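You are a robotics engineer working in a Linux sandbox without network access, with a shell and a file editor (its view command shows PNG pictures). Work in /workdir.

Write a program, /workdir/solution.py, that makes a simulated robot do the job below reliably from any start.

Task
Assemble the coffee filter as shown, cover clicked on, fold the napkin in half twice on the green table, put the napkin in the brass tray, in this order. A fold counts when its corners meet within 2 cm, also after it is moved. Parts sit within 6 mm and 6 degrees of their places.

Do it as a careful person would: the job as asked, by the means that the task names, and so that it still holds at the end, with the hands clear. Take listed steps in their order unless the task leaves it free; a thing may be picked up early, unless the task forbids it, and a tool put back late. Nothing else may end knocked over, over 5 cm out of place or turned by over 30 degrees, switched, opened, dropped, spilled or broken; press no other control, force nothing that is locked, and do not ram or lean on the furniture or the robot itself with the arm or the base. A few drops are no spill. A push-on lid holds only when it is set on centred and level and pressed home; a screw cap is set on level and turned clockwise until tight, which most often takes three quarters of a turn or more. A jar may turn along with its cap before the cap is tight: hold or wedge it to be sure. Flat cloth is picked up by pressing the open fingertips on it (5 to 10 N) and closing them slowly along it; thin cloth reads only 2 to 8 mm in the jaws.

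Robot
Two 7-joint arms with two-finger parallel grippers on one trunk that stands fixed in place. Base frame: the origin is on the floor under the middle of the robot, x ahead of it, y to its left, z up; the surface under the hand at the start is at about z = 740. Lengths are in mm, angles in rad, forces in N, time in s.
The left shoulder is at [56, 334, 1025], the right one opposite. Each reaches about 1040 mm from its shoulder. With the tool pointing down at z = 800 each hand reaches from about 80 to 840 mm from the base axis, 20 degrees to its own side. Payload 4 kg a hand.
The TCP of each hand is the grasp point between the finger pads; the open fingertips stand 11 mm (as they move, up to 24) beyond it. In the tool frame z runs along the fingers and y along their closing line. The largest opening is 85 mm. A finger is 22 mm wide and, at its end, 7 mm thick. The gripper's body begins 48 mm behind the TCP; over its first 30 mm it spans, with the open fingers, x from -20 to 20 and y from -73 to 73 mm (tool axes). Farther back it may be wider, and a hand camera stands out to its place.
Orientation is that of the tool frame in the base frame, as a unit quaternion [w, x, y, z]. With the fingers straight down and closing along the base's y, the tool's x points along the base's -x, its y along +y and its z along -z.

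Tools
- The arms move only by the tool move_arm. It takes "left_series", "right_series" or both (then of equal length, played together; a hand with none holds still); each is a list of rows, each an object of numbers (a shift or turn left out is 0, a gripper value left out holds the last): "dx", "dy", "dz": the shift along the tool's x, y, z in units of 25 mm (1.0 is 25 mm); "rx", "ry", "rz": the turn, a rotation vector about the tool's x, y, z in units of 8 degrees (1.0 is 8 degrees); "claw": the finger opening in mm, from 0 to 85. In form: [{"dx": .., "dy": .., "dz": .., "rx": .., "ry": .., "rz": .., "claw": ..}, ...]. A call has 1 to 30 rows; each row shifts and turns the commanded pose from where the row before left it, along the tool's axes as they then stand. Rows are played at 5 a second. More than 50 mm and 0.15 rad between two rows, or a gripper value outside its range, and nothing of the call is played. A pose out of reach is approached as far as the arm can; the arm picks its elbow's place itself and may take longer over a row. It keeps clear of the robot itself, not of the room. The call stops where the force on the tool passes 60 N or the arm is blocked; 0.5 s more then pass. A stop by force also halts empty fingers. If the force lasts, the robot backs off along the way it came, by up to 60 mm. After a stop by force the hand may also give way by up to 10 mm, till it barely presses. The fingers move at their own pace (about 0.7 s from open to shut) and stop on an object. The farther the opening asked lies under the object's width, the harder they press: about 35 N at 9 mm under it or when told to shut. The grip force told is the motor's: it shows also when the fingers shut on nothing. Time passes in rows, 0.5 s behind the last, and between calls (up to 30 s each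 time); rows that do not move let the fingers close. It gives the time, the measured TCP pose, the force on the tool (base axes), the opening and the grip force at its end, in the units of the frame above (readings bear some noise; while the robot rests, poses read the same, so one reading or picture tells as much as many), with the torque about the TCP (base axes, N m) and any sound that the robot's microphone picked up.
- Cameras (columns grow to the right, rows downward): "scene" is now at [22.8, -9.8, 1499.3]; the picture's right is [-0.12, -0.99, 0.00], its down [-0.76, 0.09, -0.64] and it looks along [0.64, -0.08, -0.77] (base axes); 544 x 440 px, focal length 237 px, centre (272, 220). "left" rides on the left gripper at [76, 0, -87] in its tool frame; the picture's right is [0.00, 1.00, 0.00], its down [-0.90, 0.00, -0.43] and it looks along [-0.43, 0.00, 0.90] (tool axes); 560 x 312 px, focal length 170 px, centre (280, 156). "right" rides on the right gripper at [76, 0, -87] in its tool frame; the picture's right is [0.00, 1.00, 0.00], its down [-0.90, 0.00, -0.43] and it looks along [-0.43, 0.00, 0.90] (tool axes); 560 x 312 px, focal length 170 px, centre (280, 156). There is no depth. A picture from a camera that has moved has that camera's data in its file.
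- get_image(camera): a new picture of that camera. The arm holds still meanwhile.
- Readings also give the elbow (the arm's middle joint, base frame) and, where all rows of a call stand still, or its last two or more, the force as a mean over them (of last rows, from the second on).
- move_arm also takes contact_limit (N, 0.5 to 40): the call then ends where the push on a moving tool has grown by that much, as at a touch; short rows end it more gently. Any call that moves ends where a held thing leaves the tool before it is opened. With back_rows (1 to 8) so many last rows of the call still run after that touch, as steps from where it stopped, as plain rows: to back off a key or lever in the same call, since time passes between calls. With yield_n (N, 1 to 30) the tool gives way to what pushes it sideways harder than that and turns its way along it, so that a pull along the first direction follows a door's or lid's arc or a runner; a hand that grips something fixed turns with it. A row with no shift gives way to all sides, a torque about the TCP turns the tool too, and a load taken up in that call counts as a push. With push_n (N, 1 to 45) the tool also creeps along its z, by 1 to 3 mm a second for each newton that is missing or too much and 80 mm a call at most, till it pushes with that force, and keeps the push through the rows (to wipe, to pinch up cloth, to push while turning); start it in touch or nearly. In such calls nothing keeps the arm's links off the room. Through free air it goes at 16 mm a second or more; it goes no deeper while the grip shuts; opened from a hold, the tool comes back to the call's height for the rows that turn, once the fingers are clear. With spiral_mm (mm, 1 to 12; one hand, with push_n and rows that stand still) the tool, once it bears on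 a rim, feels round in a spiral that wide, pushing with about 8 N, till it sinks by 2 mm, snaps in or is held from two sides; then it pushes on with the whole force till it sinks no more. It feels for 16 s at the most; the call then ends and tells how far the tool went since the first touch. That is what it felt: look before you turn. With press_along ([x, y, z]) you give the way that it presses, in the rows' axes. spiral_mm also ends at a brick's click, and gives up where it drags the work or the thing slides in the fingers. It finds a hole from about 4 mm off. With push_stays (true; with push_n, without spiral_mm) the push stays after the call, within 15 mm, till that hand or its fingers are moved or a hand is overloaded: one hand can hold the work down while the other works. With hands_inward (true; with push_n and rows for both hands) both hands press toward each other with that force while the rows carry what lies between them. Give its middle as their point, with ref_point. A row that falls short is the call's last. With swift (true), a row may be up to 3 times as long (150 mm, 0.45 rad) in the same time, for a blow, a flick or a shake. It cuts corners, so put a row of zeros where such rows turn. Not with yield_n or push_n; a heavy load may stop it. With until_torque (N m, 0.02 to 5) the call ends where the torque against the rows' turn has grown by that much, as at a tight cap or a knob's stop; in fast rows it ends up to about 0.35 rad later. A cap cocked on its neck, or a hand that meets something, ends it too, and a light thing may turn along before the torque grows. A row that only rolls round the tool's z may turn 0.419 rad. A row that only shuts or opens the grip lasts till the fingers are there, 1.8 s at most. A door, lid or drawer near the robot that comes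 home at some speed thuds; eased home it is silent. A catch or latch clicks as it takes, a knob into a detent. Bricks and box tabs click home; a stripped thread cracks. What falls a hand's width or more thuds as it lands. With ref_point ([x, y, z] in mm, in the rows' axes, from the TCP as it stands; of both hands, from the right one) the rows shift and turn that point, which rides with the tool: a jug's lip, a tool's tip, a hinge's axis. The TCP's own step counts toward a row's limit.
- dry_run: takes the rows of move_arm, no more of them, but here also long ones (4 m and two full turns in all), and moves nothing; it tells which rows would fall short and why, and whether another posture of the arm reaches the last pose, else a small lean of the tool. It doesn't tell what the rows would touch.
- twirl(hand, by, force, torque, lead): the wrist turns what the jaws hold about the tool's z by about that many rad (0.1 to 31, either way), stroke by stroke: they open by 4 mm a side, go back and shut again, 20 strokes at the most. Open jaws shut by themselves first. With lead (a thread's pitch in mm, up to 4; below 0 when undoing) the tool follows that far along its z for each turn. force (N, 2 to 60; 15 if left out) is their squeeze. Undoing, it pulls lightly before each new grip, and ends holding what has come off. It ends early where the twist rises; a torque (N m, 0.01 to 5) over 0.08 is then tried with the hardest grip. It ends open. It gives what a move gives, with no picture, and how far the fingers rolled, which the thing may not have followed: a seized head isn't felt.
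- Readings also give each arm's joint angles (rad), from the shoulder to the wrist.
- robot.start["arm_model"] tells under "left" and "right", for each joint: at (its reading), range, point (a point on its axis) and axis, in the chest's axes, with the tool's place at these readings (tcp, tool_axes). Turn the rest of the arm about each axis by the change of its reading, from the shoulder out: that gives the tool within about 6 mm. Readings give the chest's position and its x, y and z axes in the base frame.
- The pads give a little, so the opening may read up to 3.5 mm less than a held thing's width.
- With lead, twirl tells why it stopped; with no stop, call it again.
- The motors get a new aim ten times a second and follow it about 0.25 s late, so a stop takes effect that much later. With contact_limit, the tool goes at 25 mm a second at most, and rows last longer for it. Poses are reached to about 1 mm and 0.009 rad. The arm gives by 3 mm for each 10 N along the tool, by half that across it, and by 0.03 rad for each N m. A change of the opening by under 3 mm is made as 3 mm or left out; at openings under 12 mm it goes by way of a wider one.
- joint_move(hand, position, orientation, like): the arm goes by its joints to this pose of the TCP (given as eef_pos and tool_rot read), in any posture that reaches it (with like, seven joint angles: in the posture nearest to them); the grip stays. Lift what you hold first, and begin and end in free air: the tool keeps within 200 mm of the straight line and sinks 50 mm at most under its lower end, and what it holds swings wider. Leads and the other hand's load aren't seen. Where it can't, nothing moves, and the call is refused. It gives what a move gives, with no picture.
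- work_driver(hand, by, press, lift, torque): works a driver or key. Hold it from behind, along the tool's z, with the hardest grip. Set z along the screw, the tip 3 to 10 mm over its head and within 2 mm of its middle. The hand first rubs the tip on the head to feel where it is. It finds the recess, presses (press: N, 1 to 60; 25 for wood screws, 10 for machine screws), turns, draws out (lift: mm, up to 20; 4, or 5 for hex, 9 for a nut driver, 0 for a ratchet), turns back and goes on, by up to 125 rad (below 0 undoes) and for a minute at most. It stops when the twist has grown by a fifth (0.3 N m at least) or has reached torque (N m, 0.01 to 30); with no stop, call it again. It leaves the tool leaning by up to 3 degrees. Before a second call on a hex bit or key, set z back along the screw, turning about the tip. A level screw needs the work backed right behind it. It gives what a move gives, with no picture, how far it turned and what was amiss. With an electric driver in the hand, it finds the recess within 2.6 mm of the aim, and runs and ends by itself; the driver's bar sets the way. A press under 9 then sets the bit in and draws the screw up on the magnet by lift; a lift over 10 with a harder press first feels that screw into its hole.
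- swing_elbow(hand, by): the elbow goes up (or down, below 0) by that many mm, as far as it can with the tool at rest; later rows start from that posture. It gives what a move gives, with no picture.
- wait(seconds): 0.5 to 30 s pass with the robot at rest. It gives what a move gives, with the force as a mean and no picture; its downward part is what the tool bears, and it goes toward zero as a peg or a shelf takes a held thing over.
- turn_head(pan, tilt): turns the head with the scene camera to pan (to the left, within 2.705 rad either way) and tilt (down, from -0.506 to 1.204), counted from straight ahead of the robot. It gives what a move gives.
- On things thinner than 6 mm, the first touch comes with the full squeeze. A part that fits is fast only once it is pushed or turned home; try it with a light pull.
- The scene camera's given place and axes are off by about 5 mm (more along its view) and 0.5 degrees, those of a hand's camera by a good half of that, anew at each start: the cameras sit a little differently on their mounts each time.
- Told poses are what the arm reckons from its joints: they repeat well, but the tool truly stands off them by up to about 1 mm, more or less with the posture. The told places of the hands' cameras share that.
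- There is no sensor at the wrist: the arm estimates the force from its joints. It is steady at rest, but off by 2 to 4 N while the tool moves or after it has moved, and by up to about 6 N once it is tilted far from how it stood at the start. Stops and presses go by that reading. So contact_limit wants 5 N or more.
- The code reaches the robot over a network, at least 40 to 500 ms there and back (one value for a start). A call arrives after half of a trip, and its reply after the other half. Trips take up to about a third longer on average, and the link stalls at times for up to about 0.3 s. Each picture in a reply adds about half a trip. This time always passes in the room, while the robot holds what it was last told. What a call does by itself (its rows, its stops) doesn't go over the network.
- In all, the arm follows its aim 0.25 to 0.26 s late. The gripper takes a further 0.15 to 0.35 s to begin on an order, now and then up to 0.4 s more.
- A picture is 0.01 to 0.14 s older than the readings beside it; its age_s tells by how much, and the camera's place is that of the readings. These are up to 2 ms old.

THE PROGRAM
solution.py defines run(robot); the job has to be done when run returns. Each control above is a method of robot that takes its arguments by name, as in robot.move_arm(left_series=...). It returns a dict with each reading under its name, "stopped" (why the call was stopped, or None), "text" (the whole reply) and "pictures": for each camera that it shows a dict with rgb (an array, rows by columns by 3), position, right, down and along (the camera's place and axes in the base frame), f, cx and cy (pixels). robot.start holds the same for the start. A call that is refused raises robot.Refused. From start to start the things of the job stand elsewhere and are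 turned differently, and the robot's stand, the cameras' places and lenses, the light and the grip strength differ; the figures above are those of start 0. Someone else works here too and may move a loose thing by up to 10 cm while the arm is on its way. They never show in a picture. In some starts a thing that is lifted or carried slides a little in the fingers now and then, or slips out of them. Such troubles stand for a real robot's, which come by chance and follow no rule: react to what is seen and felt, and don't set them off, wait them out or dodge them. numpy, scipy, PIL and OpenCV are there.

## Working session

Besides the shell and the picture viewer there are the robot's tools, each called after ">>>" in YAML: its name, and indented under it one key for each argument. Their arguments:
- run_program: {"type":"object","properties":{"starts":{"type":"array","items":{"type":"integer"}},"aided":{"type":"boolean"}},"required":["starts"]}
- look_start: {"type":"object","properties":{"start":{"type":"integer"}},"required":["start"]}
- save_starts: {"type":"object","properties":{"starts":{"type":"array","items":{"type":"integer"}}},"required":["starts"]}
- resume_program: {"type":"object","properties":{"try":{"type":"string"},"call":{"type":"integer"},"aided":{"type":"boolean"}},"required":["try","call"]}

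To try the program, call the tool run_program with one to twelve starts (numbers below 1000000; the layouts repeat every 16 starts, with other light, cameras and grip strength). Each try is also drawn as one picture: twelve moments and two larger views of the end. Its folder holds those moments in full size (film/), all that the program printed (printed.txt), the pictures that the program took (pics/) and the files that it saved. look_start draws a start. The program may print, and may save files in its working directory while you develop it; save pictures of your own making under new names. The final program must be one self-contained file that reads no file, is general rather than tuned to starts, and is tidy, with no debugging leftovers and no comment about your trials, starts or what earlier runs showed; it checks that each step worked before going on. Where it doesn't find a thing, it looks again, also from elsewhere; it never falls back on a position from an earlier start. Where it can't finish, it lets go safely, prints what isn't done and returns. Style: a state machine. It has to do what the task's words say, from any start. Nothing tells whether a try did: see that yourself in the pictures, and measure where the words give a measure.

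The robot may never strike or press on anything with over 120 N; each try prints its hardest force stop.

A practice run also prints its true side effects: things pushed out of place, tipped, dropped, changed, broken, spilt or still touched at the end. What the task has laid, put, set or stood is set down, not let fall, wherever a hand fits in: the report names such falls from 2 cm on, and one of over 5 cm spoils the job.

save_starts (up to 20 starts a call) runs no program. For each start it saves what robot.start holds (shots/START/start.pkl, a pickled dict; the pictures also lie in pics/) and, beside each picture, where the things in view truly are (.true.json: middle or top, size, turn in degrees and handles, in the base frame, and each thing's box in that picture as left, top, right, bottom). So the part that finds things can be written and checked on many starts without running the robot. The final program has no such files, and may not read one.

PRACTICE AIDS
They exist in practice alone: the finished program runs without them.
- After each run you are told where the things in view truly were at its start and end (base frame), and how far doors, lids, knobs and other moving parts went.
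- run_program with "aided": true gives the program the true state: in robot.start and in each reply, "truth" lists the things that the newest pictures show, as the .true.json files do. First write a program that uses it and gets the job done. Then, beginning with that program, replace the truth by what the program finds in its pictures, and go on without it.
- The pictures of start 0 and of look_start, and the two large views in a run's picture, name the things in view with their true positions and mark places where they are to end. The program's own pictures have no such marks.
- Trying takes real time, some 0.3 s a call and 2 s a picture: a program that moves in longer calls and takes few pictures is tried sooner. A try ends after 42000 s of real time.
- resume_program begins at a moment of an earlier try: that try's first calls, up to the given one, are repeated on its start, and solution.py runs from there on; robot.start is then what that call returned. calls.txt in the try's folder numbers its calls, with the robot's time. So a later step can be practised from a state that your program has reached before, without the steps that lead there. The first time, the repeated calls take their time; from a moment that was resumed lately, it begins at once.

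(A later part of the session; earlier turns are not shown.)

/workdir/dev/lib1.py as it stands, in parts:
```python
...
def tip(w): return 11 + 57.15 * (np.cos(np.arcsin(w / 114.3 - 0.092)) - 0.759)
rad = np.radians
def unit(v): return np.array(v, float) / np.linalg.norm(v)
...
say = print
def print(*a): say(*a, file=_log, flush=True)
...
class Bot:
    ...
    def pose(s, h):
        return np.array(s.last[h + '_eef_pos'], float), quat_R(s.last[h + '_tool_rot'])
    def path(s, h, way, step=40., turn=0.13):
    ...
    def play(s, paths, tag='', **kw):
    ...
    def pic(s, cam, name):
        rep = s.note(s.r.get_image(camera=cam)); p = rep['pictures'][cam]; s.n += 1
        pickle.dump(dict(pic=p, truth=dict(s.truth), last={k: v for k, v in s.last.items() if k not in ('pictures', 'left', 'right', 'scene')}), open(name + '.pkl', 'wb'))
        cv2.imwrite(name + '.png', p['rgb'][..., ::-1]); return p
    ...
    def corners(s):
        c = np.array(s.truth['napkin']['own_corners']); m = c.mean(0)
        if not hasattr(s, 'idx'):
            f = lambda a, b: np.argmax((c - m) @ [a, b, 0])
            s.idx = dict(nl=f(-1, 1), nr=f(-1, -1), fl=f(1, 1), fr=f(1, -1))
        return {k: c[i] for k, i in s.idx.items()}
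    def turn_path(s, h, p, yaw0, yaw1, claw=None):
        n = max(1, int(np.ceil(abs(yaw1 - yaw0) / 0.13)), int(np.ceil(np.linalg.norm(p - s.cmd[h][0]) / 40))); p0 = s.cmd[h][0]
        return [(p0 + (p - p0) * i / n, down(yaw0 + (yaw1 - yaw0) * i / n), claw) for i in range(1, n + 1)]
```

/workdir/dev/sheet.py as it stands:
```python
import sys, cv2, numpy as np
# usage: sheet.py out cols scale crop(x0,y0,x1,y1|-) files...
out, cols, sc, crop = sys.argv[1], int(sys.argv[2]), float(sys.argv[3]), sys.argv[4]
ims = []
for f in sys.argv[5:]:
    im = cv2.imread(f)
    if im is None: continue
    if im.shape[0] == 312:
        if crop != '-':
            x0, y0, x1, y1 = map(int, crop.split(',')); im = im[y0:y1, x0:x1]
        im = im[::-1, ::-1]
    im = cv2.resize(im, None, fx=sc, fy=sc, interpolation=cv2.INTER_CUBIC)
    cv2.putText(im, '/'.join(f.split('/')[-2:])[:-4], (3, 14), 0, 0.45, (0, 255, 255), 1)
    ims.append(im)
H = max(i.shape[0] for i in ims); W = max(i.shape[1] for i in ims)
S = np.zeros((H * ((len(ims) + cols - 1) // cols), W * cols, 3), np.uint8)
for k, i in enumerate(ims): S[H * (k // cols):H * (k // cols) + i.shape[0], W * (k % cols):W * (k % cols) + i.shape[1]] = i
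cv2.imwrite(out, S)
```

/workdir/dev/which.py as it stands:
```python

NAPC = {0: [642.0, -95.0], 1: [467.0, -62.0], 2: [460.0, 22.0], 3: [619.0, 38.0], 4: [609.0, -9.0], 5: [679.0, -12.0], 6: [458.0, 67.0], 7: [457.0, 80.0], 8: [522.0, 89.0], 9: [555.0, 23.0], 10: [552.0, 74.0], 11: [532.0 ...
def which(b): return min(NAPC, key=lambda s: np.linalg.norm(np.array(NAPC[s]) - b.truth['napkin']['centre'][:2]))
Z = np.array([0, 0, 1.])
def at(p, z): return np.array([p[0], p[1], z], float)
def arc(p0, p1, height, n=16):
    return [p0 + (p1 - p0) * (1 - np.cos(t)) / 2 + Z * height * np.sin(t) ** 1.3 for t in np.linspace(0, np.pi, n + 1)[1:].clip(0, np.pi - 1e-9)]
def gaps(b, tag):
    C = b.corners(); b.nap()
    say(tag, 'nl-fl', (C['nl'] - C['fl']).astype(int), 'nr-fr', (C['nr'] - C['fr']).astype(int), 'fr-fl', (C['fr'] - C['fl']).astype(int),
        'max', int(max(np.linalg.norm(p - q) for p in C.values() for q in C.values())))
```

```bash
cd /workdir; R=$(ls -dt runs/* | head -1); grep -E 'REL|\|' $R/log.txt; python3 dev/sheet.py pics/v.png 8 2.6 235,115,325,185 $R/s??.png
```

```text
REL 0 40 w40.9 g 0.7 z 763.8 F6.9 corner  -12  15   2
REL 0 28 w26.7 g 1.8 z 765.0 F7.8 corner  -14  15   0
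REL 0 20 w19.2 g 2.1 z 765.5 F7.7 corner  -11  14  -1
REL 0 12 w11.2 g 1.5 z 765.8 F8.4 corner   -7  11  -1
REL 0 0 w 1.9 g 3.9 z 765.5 F7.4 corner    0  13   1
REL 0 lift w 1.9 g 3.3 z 786.7 F-0.9 corner    0  13  -0
REL 0 free w30.1 g 0.2 z 800.5 F-0.5 corner  -18  14 -30
REL 1 56 w56.7 g 1.6 z 760.8 F7.1 corner  -17  13   9
REL 1 44 w45.0 g 1.9 z 762.8 F7.4 corner  -22  12   7
REL 1 20 w19.2 g 1.2 z 765.4 F7.7 corner   -5   4  15
REL 1 12 w12.1 g 4.1 z 765.8 F9.5 corner   -6   2  16
REL 1 0 w 4.0 g 5.7 z 765.7 F8.9 corner   -1   2  15
REL 1 lift w 2.8 g 3.5 z 785.2 F-0.8 corner   -1   3  13
REL 1 free w30.1 g 0.0 z 799.5 F0.5 corner  -15  15 -19
REL 2 56 w56.7 g 1.5 z 760.6 F7.4 corner   -6  13  19
REL 2 44 w45.0 g 2.4 z 763.1 F8.8 corner  -11  12  15
REL 2 20 w19.5 g 1.8 z 765.6 F8.1 corner   -6  11  16
REL 2 12 w10.8 g 1.0 z 765.5 F8.4 corner   -3  10  16
REL 2 0 w 3.1 g 6.0 z 765.7 F8.1 corner   -1  10  16
REL 2 lift w 2.8 g 5.1 z 784.8 F-1.9 corner   -1  10  16
REL 2 free w30.1 g 0.1 z 800.5 F-0.7 corner  -12  19 -21
REL 3 40 w40.0 g 0.1 z 763.9 F4.6 corner  -13  13  16
REL 3 28 w26.0 g 0.7 z 765.6 F6.2 corner  -10  15  15
REL 3 20 w17.7 g 0.4 z 766.0 F6.1 corner   -6  15  14
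REL 3 12 w10.8 g 1.0 z 766.1 F6.2 corner   -3  11  15
REL 3 0 w 3.1 g 3.2 z 765.6 F5.3 corner   -1  10  17
REL 3 lift w 3.1 g 2.1 z 788.1 F-1.5 corner   -1  10  16
REL 3 free w30.1 g 0.1 z 800.1 F-0.5 corner  -19  12 -20
REL 4 40 w39.1 g 0.4 z 763.7 F11.6 corner  -13  12  17
REL 4 28 w26.7 g 1.6 z 764.6 F14.7 corner   -4  14  15
REL 4 20 w18.0 g 1.5 z 765.4 F14.3 corner   -1  14  14
REL 4 12 w10.8 g 2.6 z 765.6 F12.4 corner   -1  10  16
REL 4 0 w 4.3 g 5.7 z 765.5 F13.8 corner   -0   8  15
REL 4 lift w 3.1 g 2.9 z 781.9 F-1.5 corner   -1   8  16
REL 4 free w30.1 g 0.1 z 799.4 F0.4 corner  -17  14 -18
```

View /workdir/pics/v.png

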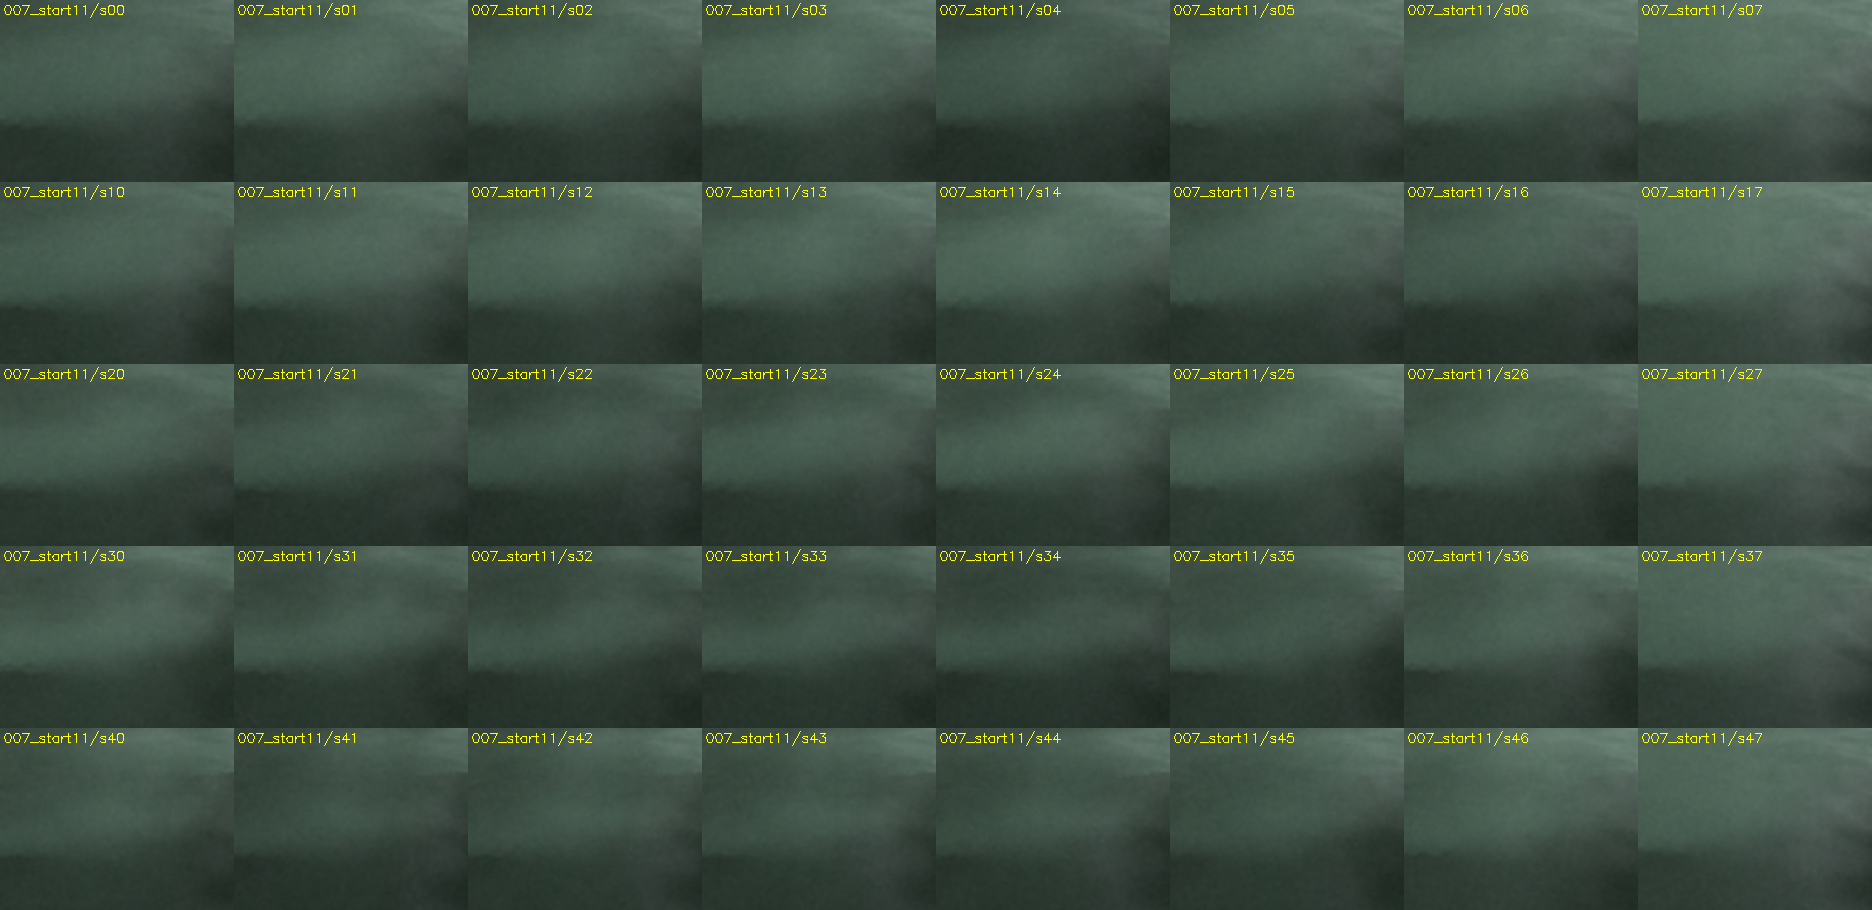

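```bash
cd /workdir; R=runs/007_start11; python3 - <<'E'
import pickle,numpy as np,cv2
rows=[]
for k in (0,1,3):
    r=[]
    for j in range(8):
        d=pickle.load(open(f'runs/007_start11/s{k}{j}.pkl','rb')); p=d['pic']
        if j==0:
            q=np.array(d['last']['right_eef_pos'])+[0,10,-5]-p['position']
            x=int(p['cx']+p['f']*q@p['right']/(q@p['along'])); y=int(p['cy']+p['f']*q@p['down']/(q@p['along']))
        im=p['rgb'][y-28:y+28,x-36:x+36,::-1][::-1,::-1]
        r.append(cv2.resize(cv2.convertScaleAbs(im,alpha=1.5),None,fx=3.3,fy=3.3,interpolation=cv2.INTER_CUBIC))
    rows.append(np.hstack(r))
cv2.imwrite('pics/v.png',np.vstack(rows))
E
```

```text
(no output)
```

View /workdir/pics/v.png

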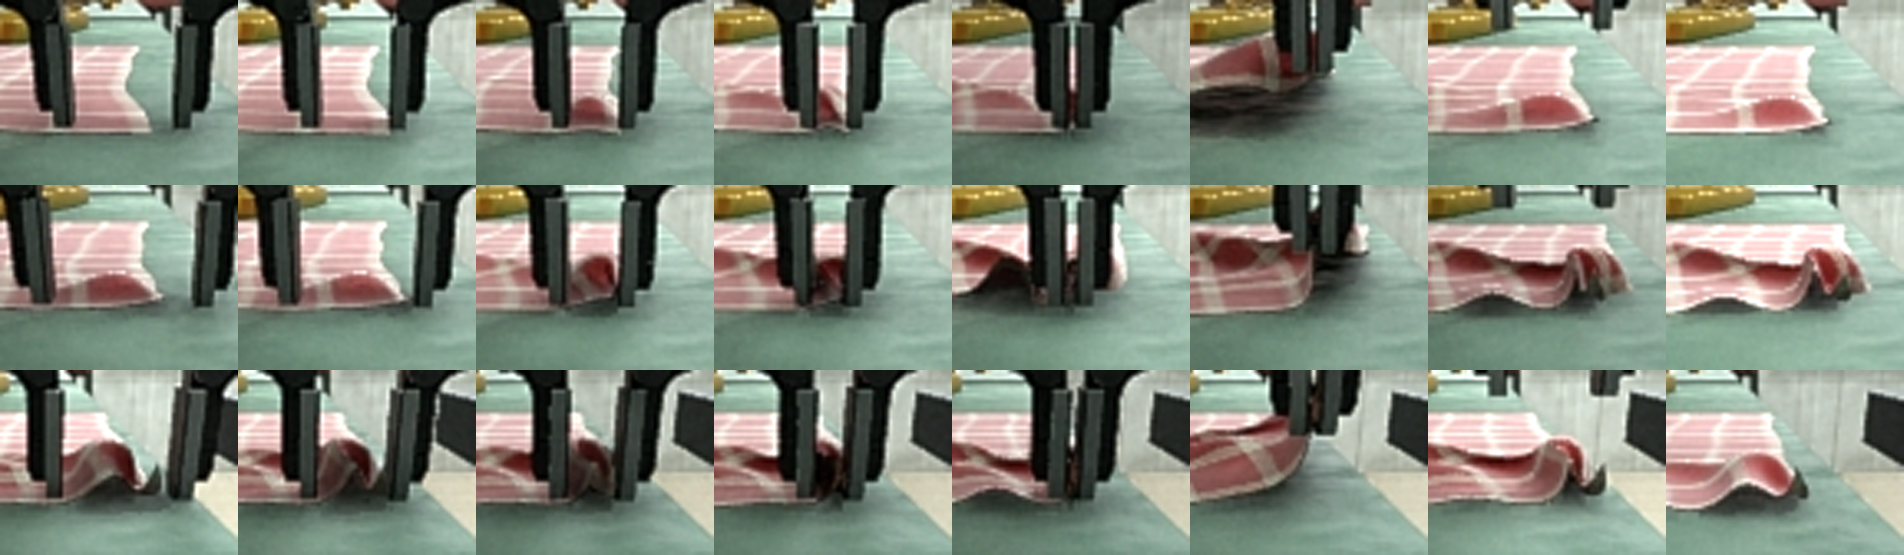

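```bash
cd /workdir
python3 -c "
import pickle,numpy as np
for s in range(16):
    d=pickle.load(open(f'shots/{s}/start.pkl','rb'))
    print(s,np.round(d['left_joint angles'],2),np.round(d['right_joint angles'],2),d['left_tool_rot'],d['right_tool_rot'])
for f in ['006_start11/l0','006_start11/l2','006_start13/l0','006_start9/l0','006_start9/l2','006_start12/l0','006_start12/l2']:
    d=pickle.load(open(f'runs/{f}.pkl','rb'))['last']
    print(f,d['left_eef_pos'],np.round(d['left_joint angles'],2),d['right_eef_pos'],np.round(d['right_joint angles'],2))
"; head -8 runs/006_start13/log.txt
```

```text
0 [-0.73  0.85 -1.41  1.51  0.84  1.49  2.45] [ 0.03  0.56 -0.59  1.38  0.32  1.3   2.51] [0.0, -0.001, 1.0, 0.0] [0.0, -0.001, 1.0, 0.0]
1 [ 0.71  0.46  1.23  1.55 -0.43  1.44 -2.6 ] [ 0.38  0.41 -0.32  1.28  0.12  1.47  2.46] [0.0, 0.0, 1.0, 0.0] [0.0, 0.0, 1.0, 0.001]
2 [-0.08  0.24  0.59  1.49 -0.13  1.45 -2.47] [ 0.8   0.33  0.01  1.34 -0.    1.47  2.36] [0.0, 0.0, 1.0, 0.0] [0.0, 0.0, 1.0, 0.0]
3 [ 0.43  0.36  0.88  1.6  -0.29  1.32 -2.65] [ 0.76  0.4  -0.06  1.57  0.02  1.17  2.32] [0.0, 0.0, 1.0, 0.0] [0.0, -0.001, 1.0, 0.0]
4 [ 0.65  0.58  1.12  1.47 -0.52  1.42 -2.66] [ 0.03  0.59 -0.68  1.25  0.36  1.42  2.46] [0.001, 0.0, 1.0, 0.0] [0.001, 0.0, 1.0, 0.0]
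5 [-0.79  0.67 -1.54  1.59  0.67  1.53  2.37] [ 0.14  0.4  -0.57  1.43  0.22  1.37  2.42] [0.0, 0.0, 1.0, 0.0] [0.001, 0.001, 1.0, 0.0]
6 [-0.36  0.02  0.16  1.74 -0.    1.39 -2.62] [ 0.77  0.36 -0.05  1.41  0.02  1.37  2.32] [0.0, -0.001, 1.0, 0.0] [0.0, 0.0, 1.0, 0.0]
7 [-0.31  0.48  0.51  1.27 -0.23  1.45 -2.34] [ 0.77  0.39 -0.05  1.5   0.02  1.25  2.32] [0.0, -0.001, 1.0, 0.0] [-0.001, 0.0, 1.0, -0.001]
8 [-0.1   0.46  0.65  1.32 -0.28  1.44 -2.41] [ 0.81  0.41 -0.01  1.49  0.    1.24  2.32] [0.0, 0.0, 1.0, 0.0] [0.0, 0.0, 1.0, 0.0]
9 [-0.13  0.53  0.66  1.28 -0.32  1.44 -2.37] [ 0.83  0.38  0.01  1.38 -0.    1.38  2.33] [0.001, 0.001, 1.0, -0.001] [0.001, 0.0, 1.0, 0.0]
10 [ 0.26  0.52  0.89  1.53 -0.41  1.3  -2.46] [ 0.81  0.39 -0.01  1.43  0.    1.32  2.32] [0.0, -0.001, 1.0, 0.0] [0.0, 0.0, 1.0, 0.0]
11 [ 0.15  0.55  0.78  1.43 -0.39  1.31 -2.49] [ 0.14  0.61 -0.59  1.2   0.33  1.42  2.45] [0.001, 0.0, 1.0, 0.0] [0.001, 0.001, 1.0, 0.001]
12 [-0.25  0.52  0.52  1.32 -0.26  1.36 -2.38] [ 0.92  0.41  0.1   1.27 -0.04  1.47  2.32] [0.0, -0.001, 1.0, 0.0] [0.0, 0.0, 1.0, 0.0]
13 [-0.66  0.58 -1.26  1.62  0.56  1.36  2.46] [ 0.03  0.57 -0.62  1.32  0.33  1.35  2.5 ] [0.002, -0.001, 1.0, -0.001] [0.0, 0.0, 1.0, -0.001]
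14 [-0.2   0.39  0.52  1.63 -0.2   1.18 -2.38] [ 0.86  0.43 -0.    1.35  0.    1.36  2.29] [0.0, 0.0, 1.0, 0.0] [0.001, -0.002, 1.0, 0.0]
15 [ 0.06  0.6   0.85  1.25 -0.44  1.48 -2.41] [ 0.71  0.36 -0.08  1.58  0.03  1.2   2.34] [0.0, -0.001, 1.0, 0.0] [0.0, -0.001, 1.0, 0.0]
006_start11/l0 [356.5, 103.3, 765.1] [ 0.47  0.66 -0.25  2.1   0.38  0.43  0.59] [360.5, -210.8, 765.5] [ 0.28  0.59 -0.13  2.26  0.26  0.29  0.9 ]
006_start11/l2 [667.6, 96.5, 777.1] [ 0.24  1.1  -0.32  0.95  0.31  1.14  1.08] [662.3, -220.9, 777.4] [ 0.08  0.99 -0.22  1.17  0.22  1.    1.22]
006_start13/l0 [452.1, 226.5, 825.7] [-0.48  1.45 -1.78  1.93  1.38  1.72  2.99] [489.9, -185.4, 765.2] [ 0.18  0.75 -0.21  1.82  0.25  0.6   1.23]
006_start9/l0 [368.9, 177.7, 765.3] [ 0.27  0.62 -0.24  2.19  0.4   0.36  0.69] [394.0, -135.4, 765.2] [ 0.68  0.65  0.22  2.07 -0.31  0.44  1.38]
006_start9/l2 [651.9, 189.6, 838.0] [ 0.16  1.38 -0.35  0.15  0.24  2.01  1.3 ] [643.4, -128.7, 858.5] [ 0.29  1.36  0.22  0.1  -0.31  2.04  1.3 ]
006_start12/l0 [288.2, 200.8, 765.0] [ 0.39  0.55 -0.16  2.45  0.5   0.16  0.63] [285.4, -113.7, 765.2] [ 0.87  0.57  0.14  2.31 -0.31  0.27  1.05]
006_start12/l2 [615.4, 164.9, 776.3] [ 0.2   1.45 -0.4   0.26  0.27  1.96  1.33] [569.9, -150.1, 774.0] [ 0.3   1.23  0.19  0.76 -0.31  1.68  1.35]
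#2 3.9 to left at [469.2 230.9 978.7] err [ -6.2 114.1  78.7] 163.4deg F [0.4, 1.4, -0.8] w 36.3 g 0.1
#2 3.9 to right at [ 472. -189.  916.] err [ 9.4  8.9 16. ] 14.2deg F [-1.0, -0.6, 1.9] w 35.6 g 0.1
    | left hand out of reach, approached as far as the arm can: row 1 (row 1: joint 6, 7 at its end (1 is at the sho
#3 5.7 down left at [469.8 230.3 844.3] err [ -5.6 113.5  78.5] 163.4deg F [0.3, 0.7, 1.3] w 36.3 g 0.0
#3 5.7 down right at [ 472.2 -188.8  781.3] err [ 9.6  9.1 15.5] 14.2deg F [-1.0, -2.9, 1.3] w 35.6 g 0.0
#4 9.2 pinch left at [452.1 226.5 825.7] err [-41.3 110.5  59.9] 163.4deg F [-0.5, 1.1, 0.8] w 0.0 g 20.9
#4 9.2 pinch right at [ 489.9 -185.4  765.2] err [ 9.3 13.3 -0.6] 14.3deg F [-1.7, -1.2, 8.1] w 0.0 g 1.4
#7 11.4 drag left at [486.6 234.4 840.6] err [ 98.1 112.2   5.4] 163.3deg F [-0.7, -0.2, 0.5] w 0.0 g 21.3
```

```bash
cd /workdir
python3 - <<'E'
s=open('dev/lib1.py').read()
s=s.replace("""    def turn_path(s, h, p, yaw0, yaw1, claw=None):
""","""    def az(s, h, p): return np.arctan2(p[1] - (334 if h == 'left' else -334), p[0] - 58)
    def turn_path(s, h, p, yaw1, claw=None):
        R = s.cmd[h][1]; y = np.arctan2(-R[0, 1], R[1, 1])
        est = s.az(h, s.cmd[h][0]) + np.pi + (-1 if h == 'left' else 1) * s.last[h + '_joint angles'][6]
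        yaw0 = y + 2 * np.pi * np.round((est - y) / 2 / np.pi)
        yaw1 = s.az(h, p) + (yaw1 - s.az(h, p)) % (2 * np.pi)
""")
open('dev/lib1.py','w').write(s)
E
cat > dev/e7.py <<'E'
H = ('left', 'right')
VAR = {11: dict(d=34, w0=42, side=(35, 25), zr=12), 13: dict(d=34, w0=42, side=(35, 45), zr=20), 9: dict(d=40, w0=46, side=(35, 25), zr=12), 12: dict(d=30, w0=36, side=(25, 35), zr=12)}
def run(robot):
    b = Bot(robot); V = VAR[which(b)]; C = b.corners(); say(V)
    u = unit(C['fr'] + C['fl'] - C['nr'] - C['nl']); u[2] = 0; v = np.cross(Z, u); a = np.arctan2(u[1], u[0])
    W0 = V['w0']; d = V['d']; SIDE = dict(zip(H, V['side'])); sg = dict(left=1, right=-1); N = dict(left='nl', right='nr'); F = dict(left='fl', right='fr')
    def rel(tag):
        C = b.corners(); o = []
        for h in H:
            p, R = b.pose(h); t = p + R[:, 2] * 24.5; e = C[N[h]] - t; f = C[F[h]] - t
            o.append(f"w{b.last[h + '_grip_width']:4.1f} g{b.last[h + '_grip_force']:2.0f} z{t[2] - 740:3.0f} c {e @ u:3.0f} {e @ v * sg[h]:2.0f} {e[2]:3.0f} far {f @ u:3.0f} {f @ v * sg[h]:2.0f}")
        say(f'{tag:5}', ' | '.join(o))
    g = {h: C[N[h]] + (d - W0 / 2) * u - sg[h] * SIDE[h] * v for h in H}
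    z0 = 741 + tip(W0)
    b.play({h: b.turn_path(h, at(g[h], 900), a + sg[h] * rad(90), W0) for h in H}, 'to')
    b.pic('left', 'l0'); b.pic('right', 'r0')
    b.play({h: b.path(h, [(at(g[h], z0 + 12),), (at(g[h], z0 + 5),), (at(g[h], z0 + 1.5),)]) for h in H}, 'down')
    ws = [W0] * 3 + list(np.linspace(W0, 13, 7)[1:]) + [0]
    b.play({h: [(*b.cmd[h], w) for w in ws] for h in H}, 'pinch', push_n=8)
    for h in H: b.cmd[h] = (at(b.cmd[h][0], b.pose(h)[0][2] - 4.5), b.cmd[h][1])
    b.pic('left', 'l1'); b.pic('right', 'r1'); rel('pinch')
    drag = max(10, C['fr'][0] - 700)
    b.play({h: b.path(h, [(b.cmd[h][0] + Z * 14,), (b.cmd[h][0] + Z * 14 - u * drag,)], 20) for h in H}, 'drag')
    for h in H: b.cmd[h] = (b.pose(h)[0], b.cmd[h][1])
    b.pic('scene', 's0'); rel('drag'); C = b.corners()
    t = {h: C[F[h]] - d * u - sg[h] * SIDE[h] * v for h in H}
    b.play({h: [(q, b.cmd[h][1], None) for q in arc(b.cmd[h][0], at(t[h], 764.5 + V['zr']), 112, 14)] for h in H}, 'over')
    b.pic('left', 'l2'); b.pic('right', 'r2'); rel('over')
    b.play({h: [(*b.cmd[h], 16)] for h in H}, 'open')
    b.play({h: b.path(h, [(b.cmd[h][0] + Z * 4 + u * 20,), (b.cmd[h][0] + Z * 10 + u * 40,), (b.cmd[h][0] + Z * 70 + u * 30,)], 15) for h in H}, 'up')
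    b.pic('left', 'l3'); b.pic('right', 'r3'); C = b.corners()
    say('result', [[round(float(x)) for x in ((C[N[h]] - C[F[h]]) @ u, (C[N[h]] - C[F[h]]) @ v * sg[h], C[N[h]][2] - 741)] for h in H], b.truth['napkin']['top_z'])
E
cat dev/lib1.py dev/which.py dev/e7.py > solution.py
```

```text
(no output)
```

>>> run_program:
  starts: [11,13,9,12]
  aided: true

```text
start 11: the program ran to its end; ended at 30 s after 17 calls; force stops 0; side effects: none; picture: runs/008_start11/film.png
truly, at the start (base frame, mm): drip saucer middle [534.0, 221.0, 746.0], turned -116.0 degrees; filter pot middle [665.0, 299.0, 770.0], turned 151.0 degrees; coffee chamber middle [536.0, 412.0, 773.0], turned -111.0 degrees; plunger middle [376.0, 403.0, 756.0], turned 156.0 degrees; filter cover middle [481.0, 330.0, 752.0], turned 94.0 degrees; napkin middle [532.0, -63.0, 740.0], its own corners [[359.0, 118.0, 741.0], [355.0, -225.0, 741.0], [696.0, -237.0, 741.0], [701.0, 107.0, 741.0]], 100% lying open; green table top [662.0, -50.0, 740.0], turned -90.0 degrees; tray top [555.0, -387.0, 744.0], turned -105.0 degrees; leaflet middle [835.0, 66.0, 873.0], turned -86.0 degrees; brass tray middle [555.0, -387.0, 751.0], turned -105.0 degrees; coffee beaker middle [830.0, -300.0, 775.0], turned 90.0 degrees
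truly, at the end (base frame, mm): drip saucer middle [534.0, 221.0, 746.0], turned -116.0 degrees; filter pot middle [665.0, 299.0, 770.0], turned 151.0 degrees; coffee chamber middle [536.0, 412.0, 773.0], turned -111.0 degrees; plunger middle [376.0, 403.0, 756.0], turned 156.0 degrees; filter cover middle [481.0, 330.0, 752.0], turned 94.0 degrees; napkin middle [592.0, -62.0, 742.0], its own corners [[676.0, 105.0, 741.0], [661.0, -227.0, 758.0], [658.0, -233.0, 741.0], [674.0, 104.0, 741.0]], 52% lying open; green table top [662.0, -50.0, 740.0], turned -90.0 degrees; tray top [555.0, -387.0, 744.0], turned -105.0 degrees; leaflet middle [835.0, 66.0, 873.0], turned -86.0 degrees; coffee beaker middle [830.0, -300.0, 775.0], turned 90.0 degrees; brass tray middle [555.0, -387.0, 751.0], turned -105.0 degrees; cooling bowl middle [820.0, -420.0, 759.0], turned 90.0 degrees
{'d': 34, 'w0': 42, 'side': (35, 25), 'zr': 12}
pinch w 3.1 g 6 z  1 c  -0 30   6 far 308 40 | w 2.5 g 4 z  1 c  -1 23   0 far 307 24
drag  w 1.9 g 4 z 11 c  -0 28  -1 far 303 38 | w 2.5 g 5 z 10 c  -1 23  -0 far 305 22
over  w 1.9 g 4 z 11 c   0 28  -0 far  45 26 | w 2.5 g 5 z 12 c  -1 24   0 far  30 27
result [[2, 1, 0], [3, -6, 17]] 758.0

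start 13: the program ran to its end; ended at 26 s after 16 calls; force stops 0; side effects: none; picture: runs/008_start13/film.png
truly, at the start (base frame, mm): drip saucer middle [486.0, 215.0, 746.0], turned 154.0 degrees; filter pot middle [757.0, 227.0, 770.0], turned -60.0 degrees; coffee chamber middle [591.0, 443.0, 773.0], turned 85.0 degrees; plunger middle [632.0, 279.0, 756.0], turned -2.0 degrees; filter cover middle [461.0, 332.0, 752.0], turned 127.0 degrees; napkin middle [643.0, -51.0, 740.0], its own corners [[472.0, 131.0, 741.0], [464.0, -212.0, 741.0], [805.0, -227.0, 741.0], [814.0, 116.0, 741.0]], 100% lying open; green table top [713.0, -50.0, 740.0], turned -90.0 degrees; tray top [605.0, -447.0, 744.0], turned -120.0 degrees; brass tray middle [605.0, -447.0, 751.0], turned -120.0 degrees
truly, at the end (base frame, mm): drip saucer middle [486.0, 215.0, 746.0], turned 154.0 degrees; filter pot middle [757.0, 227.0, 770.0], turned -60.0 degrees; coffee chamber middle [591.0, 443.0, 773.0], turned 85.0 degrees; plunger middle [632.0, 279.0, 756.0], turned -2.0 degrees; filter cover middle [461.0, 332.0, 752.0], turned 127.0 degrees; napkin middle [614.0, -59.0, 743.0], its own corners [[672.0, 96.0, 771.0], [626.0, -225.0, 746.0], [671.0, -232.0, 741.0], [693.0, 111.0, 741.0]], 47% lying open; green table top [713.0, -50.0, 740.0], turned -90.0 degrees; tray top [605.0, -447.0, 744.0], turned -120.0 degrees; coffee beaker middle [880.0, -300.0, 775.0], turned 90.0 degrees; leaflet middle [939.0, 157.0, 873.0], turned -87.0 degrees; brass tray middle [605.0, -447.0, 751.0], turned -120.0 degrees; cooling bowl middle [870.0, -420.0, 759.0], turned 90.0 degrees
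{'d': 34, 'w0': 42, 'side': (35, 45), 'zr': 20}
pinch w 2.9 g 4 z  1 c  -1 15  16 far 308 37 | w 2.4 g 3 z  1 c -18 37   6 far 308 45
drag  w 1.5 g25 z 10 c  -1 14  17 far 316 25 | w 2.4 g 3 z 12 c -19 37   6 far 303 56
over  w 1.5 g26 z 19 c  -1 13  17 far  32 35 | w 2.4 g 3 z 19 c -18 37   6 far  31 45
result [[-20, -16, 30], [-45, -5, 5]] 771.0

start 9: the program ran to its end; ended at 31 s after 17 calls; force stops 0; side effects: none; picture: runs/008_start9/film.png
truly, at the start (base frame, mm): drip saucer middle [650.0, 302.0, 746.0], turned 10.0 degrees; filter pot middle [634.0, 467.0, 770.0], turned 102.0 degrees; coffee chamber middle [385.0, 354.0, 773.0], turned 152.0 degrees; plunger middle [542.0, 271.0, 756.0], turned -29.0 degrees; filter cover middle [418.0, 506.0, 752.0], turned -131.0 degrees; napkin middle [555.0, 23.0, 740.0], its own corners [[371.0, 192.0, 741.0], [389.0, -150.0, 741.0], [730.0, -139.0, 741.0], [712.0, 203.0, 741.0]], 100% lying open; green table top [662.0, 50.0, 740.0], turned -90.0 degrees; tray top [460.0, -294.0, 744.0], turned -91.0 degrees; brass tray middle [460.0, -294.0, 751.0], turned -91.0 degrees; leaflet middle [832.0, 348.0, 873.0], turned -89.0 degrees
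truly, at the end (base frame, mm): drip saucer middle [650.0, 302.0, 746.0], turned 10.0 degrees; filter pot middle [634.0, 467.0, 770.0], turned 102.0 degrees; coffee chamber middle [385.0, 354.0, 773.0], turned 152.0 degrees; plunger middle [542.0, 271.0, 756.0], turned -29.0 degrees; filter cover middle [418.0, 506.0, 752.0], turned -131.0 degrees; napkin middle [594.0, 28.0, 742.0], its own corners [[682.0, 198.0, 750.0], [675.0, -132.0, 758.0], [673.0, -137.0, 741.0], [657.0, 205.0, 741.0]], 51% lying open; green table top [662.0, 50.0, 740.0], turned -90.0 degrees; tray top [460.0, -294.0, 744.0], turned -91.0 degrees; coffee beaker middle [830.0, -200.0, 775.0], turned 90.0 degrees; leaflet middle [832.0, 348.0, 873.0], turned -89.0 degrees; cooling bowl middle [820.0, -320.0, 759.0], turned 90.0 degrees; brass tray middle [460.0, -294.0, 751.0], turned -91.0 degrees
{'d': 40, 'w0': 46, 'side': (35, 25), 'zr': 12}
pinch w 2.0 g29 z  1 c  -2 35   0 far 299 39 | w 4.1 g 6 z  1 c  -2 23   0 far 302 23
drag  w 2.0 g28 z 10 c  -2 35  -0 far 300 39 | w 2.0 g28 z 11 c   0 23   0 far 307 21
over  w 2.0 g29 z 12 c  -2 36  -1 far  40 35 | w 2.0 g29 z 11 c  -1 23   1 far  31 25
result [[25, -8, 9], [2, -5, 17]] 758.0

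start 12: the program ran to its end; ended at 26 s after 17 calls; force stops 0; side effects: none; picture: runs/008_start12/film.png
truly, at the start (base frame, mm): drip saucer middle [544.0, 401.0, 746.0], turned 121.0 degrees; filter pot middle [539.0, 513.0, 770.0], turned 11.0 degrees; coffee chamber middle [558.0, 288.0, 773.0], turned -69.0 degrees; plunger middle [417.0, 409.0, 756.0], turned 37.0 degrees; filter cover middle [317.0, 372.0, 752.0], turned -67.0 degrees; napkin middle [442.0, 27.0, 740.0], its own corners [[278.0, 216.0, 741.0], [257.0, -127.0, 741.0], [598.0, -154.0, 741.0], [619.0, 189.0, 741.0]], 100% lying open; green table top [562.0, 50.0, 740.0], turned -90.0 degrees; tray top [434.0, -329.0, 744.0], turned -89.0 degrees
truly, at the end (base frame, mm): drip saucer middle [544.0, 401.0, 746.0], turned 121.0 degrees; filter pot middle [539.0, 513.0, 770.0], turned 11.0 degrees; coffee chamber middle [558.0, 288.0, 773.0], turned -69.0 degrees; plunger middle [417.0, 409.0, 756.0], turned 37.0 degrees; filter cover middle [317.0, 372.0, 752.0], turned -67.0 degrees; napkin middle [515.0, 8.0, 743.0], its own corners [[569.0, 172.0, 744.0], [518.0, -149.0, 752.0], [566.0, -163.0, 741.0], [582.0, 179.0, 741.0]], 45% lying open; green table top [562.0, 50.0, 740.0], turned -90.0 degrees; tray top [434.0, -329.0, 744.0], turned -89.0 degrees; leaflet middle [750.0, 254.0, 873.0], turned -84.0 degrees; coffee beaker middle [730.0, -200.0, 775.0], turned 90.0 degrees; brass tray middle [434.0, -329.0, 751.0], turned -89.0 degrees; cooling bowl middle [720.0, -320.0, 759.0], turned 90.0 degrees
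{'d': 30, 'w0': 36, 'side': (25, 35), 'zr': 12}
pinch w 1.6 g31 z  1 c  -2 22   0 far 312 21 | w 2.0 g31 z  1 c  -6 25  11 far 303 42
drag  w 1.6 g31 z 12 c  -2 21   3 far 317 13 | w 2.0 g31 z 11 c  -7 25  12 far 305 48
over  w 1.6 g31 z 12 c -10 13 -10 far  17 24 | w 2.0 g31 z 11 c  -7 25  12 far  34 36
result [[-12, -8, 3], [-49, -10, 11]] 762.0
```

```bash
cd /workdir; F=""; for s in 11 13 9 12; do R=runs/008_start$s; grep '|' $R/log.txt; F="$F $R/l[123].png $R/r[123].png"; done; python3 dev/sheet.py pics/v.png 6 1.3 160,70,400,260 $F
```

```text
(no output)
```

View /workdir/pics/v.png

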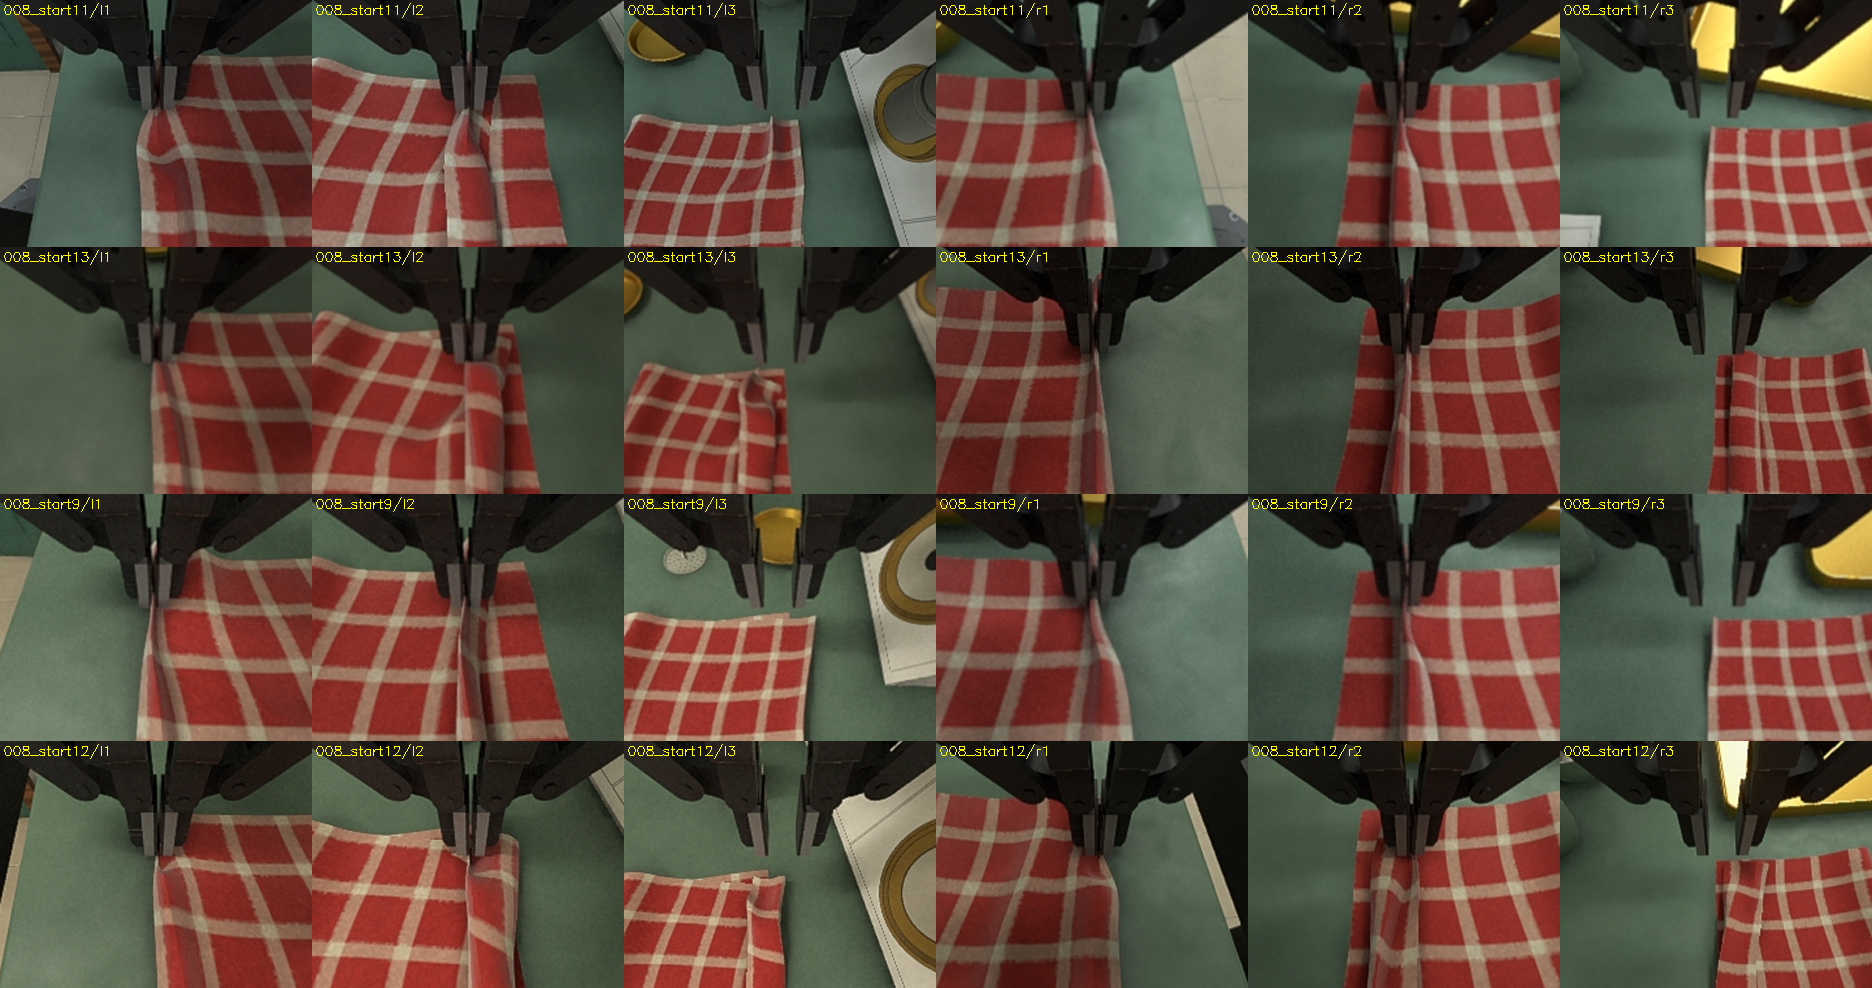

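```bash
cd /workdir
cat > dev/e8.py <<'E'
H = ('left', 'right')
VAR = {11: dict(w0=56, side=16), 13: dict(w0=70, side=16), 9: dict(w0=56, side=26), 12: dict(w0=44, side=16)}
sg = dict(left=1, right=-1)
def pinch(b, g, W0, push=8):
    z0 = 741 + tip(W0)
    b.play({h: b.path(h, [(at(g[h], z0 + 12),), (at(g[h], z0 + 5),), (at(g[h], z0 + 1.5),)]) for h in g}, 'down')
    ws = [W0] * 3 + list(np.linspace(W0, 13, int((W0 - 13) / 5.5) + 2)[1:]) + [0]
    b.play({h: [(*b.cmd[h], w) for w in ws] for h in g}, 'pinch', push_n=push)
    for h in g: b.cmd[h] = (at(b.cmd[h][0], b.pose(h)[0][2] - 4.5), b.cmd[h][1])
def run(robot):
    b = Bot(robot); V = VAR[which(b)]; C = b.corners(); say(V)
    u = unit(C['fr'] + C['fl'] - C['nr'] - C['nl']); u[2] = 0; v = np.cross(Z, u); a = np.arctan2(u[1], u[0])
    W0 = V['w0']; N = dict(left='nl', right='nr'); F = dict(left='fl', right='fr')
    def rel(tag):
        C = b.corners(); o = []
        for h in H:
            p, R = b.pose(h); t = p + R[:, 2] * 24.5; e = C[N[h]] - t; f = C[F[h]] - t
            o.append(f"w{b.last[h + '_grip_width']:4.1f} g{b.last[h + '_grip_force']:2.0f} n {e @ u:4.0f} {e @ v * sg[h]:3.0f} {e[2]:4.0f} f {f @ u:4.0f} {f @ v * sg[h]:3.0f} {f[2]:4.0f}")
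        say(f'{tag:5}', ' | '.join(o))
    g = {h: (C[N[h]] + C[F[h]]) / 2 - sg[h] * V['side'] * v for h in H}
    b.play({h: b.turn_path(h, at(g[h], 900), a + sg[h] * rad(90), W0) for h in H}, 'to')
    b.pic('left', 'l0'); b.pic('right', 'r0')
    pinch(b, g, W0)
    b.pic('left', 'l1'); b.pic('right', 'r1'); rel('pinch')
    m = (g['left'] + g['right']) / 2; xc = min(m[0], 545); s0 = u * (xc - m[0] + 125)
    b.play({h: b.path(h, [(at(g[h], 800),), (at(g[h], 940),), (at(g[h] + s0, 950),)], 25) for h in H}, 'lift')
    for h in H: b.cmd[h] = (b.pose(h)[0], b.cmd[h][1])
    b.pic('scene', 's0'); b.pic('left', 'l2'); b.pic('right', 'r2'); rel('hang')
    b.play({h: b.path(h, [(at(g[h] + s0 - u * s, 764.5 + z),) for s, z in [(10, 160), (45, 135), (185, 14), (200, 12)]], 20) for h in H}, 'lay')
    b.pic('left', 'l3'); b.pic('right', 'r3'); rel('laid')
    b.play({h: [(*b.cmd[h], 20)] for h in H}, 'open')
    b.play({h: b.path(h, [(b.cmd[h][0] + Z * 40,), (b.cmd[h][0] + Z * 100 + u * 80,)], 25) for h in H}, 'up')
    b.pic('left', 'l4'); b.pic('right', 'r4'); C = b.corners()
    say('result top-bottom', [[round(float(x)) for x in ((C[F[h]] - C[N[h]]) @ u, (C[F[h]] - C[N[h]]) @ v * sg[h], C[F[h]][2] - 741)] for h in H], b.truth['napkin']['top_z'])
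E
cat dev/lib1.py dev/which.py dev/e8.py > solution.py
```

```text
(no output)
```

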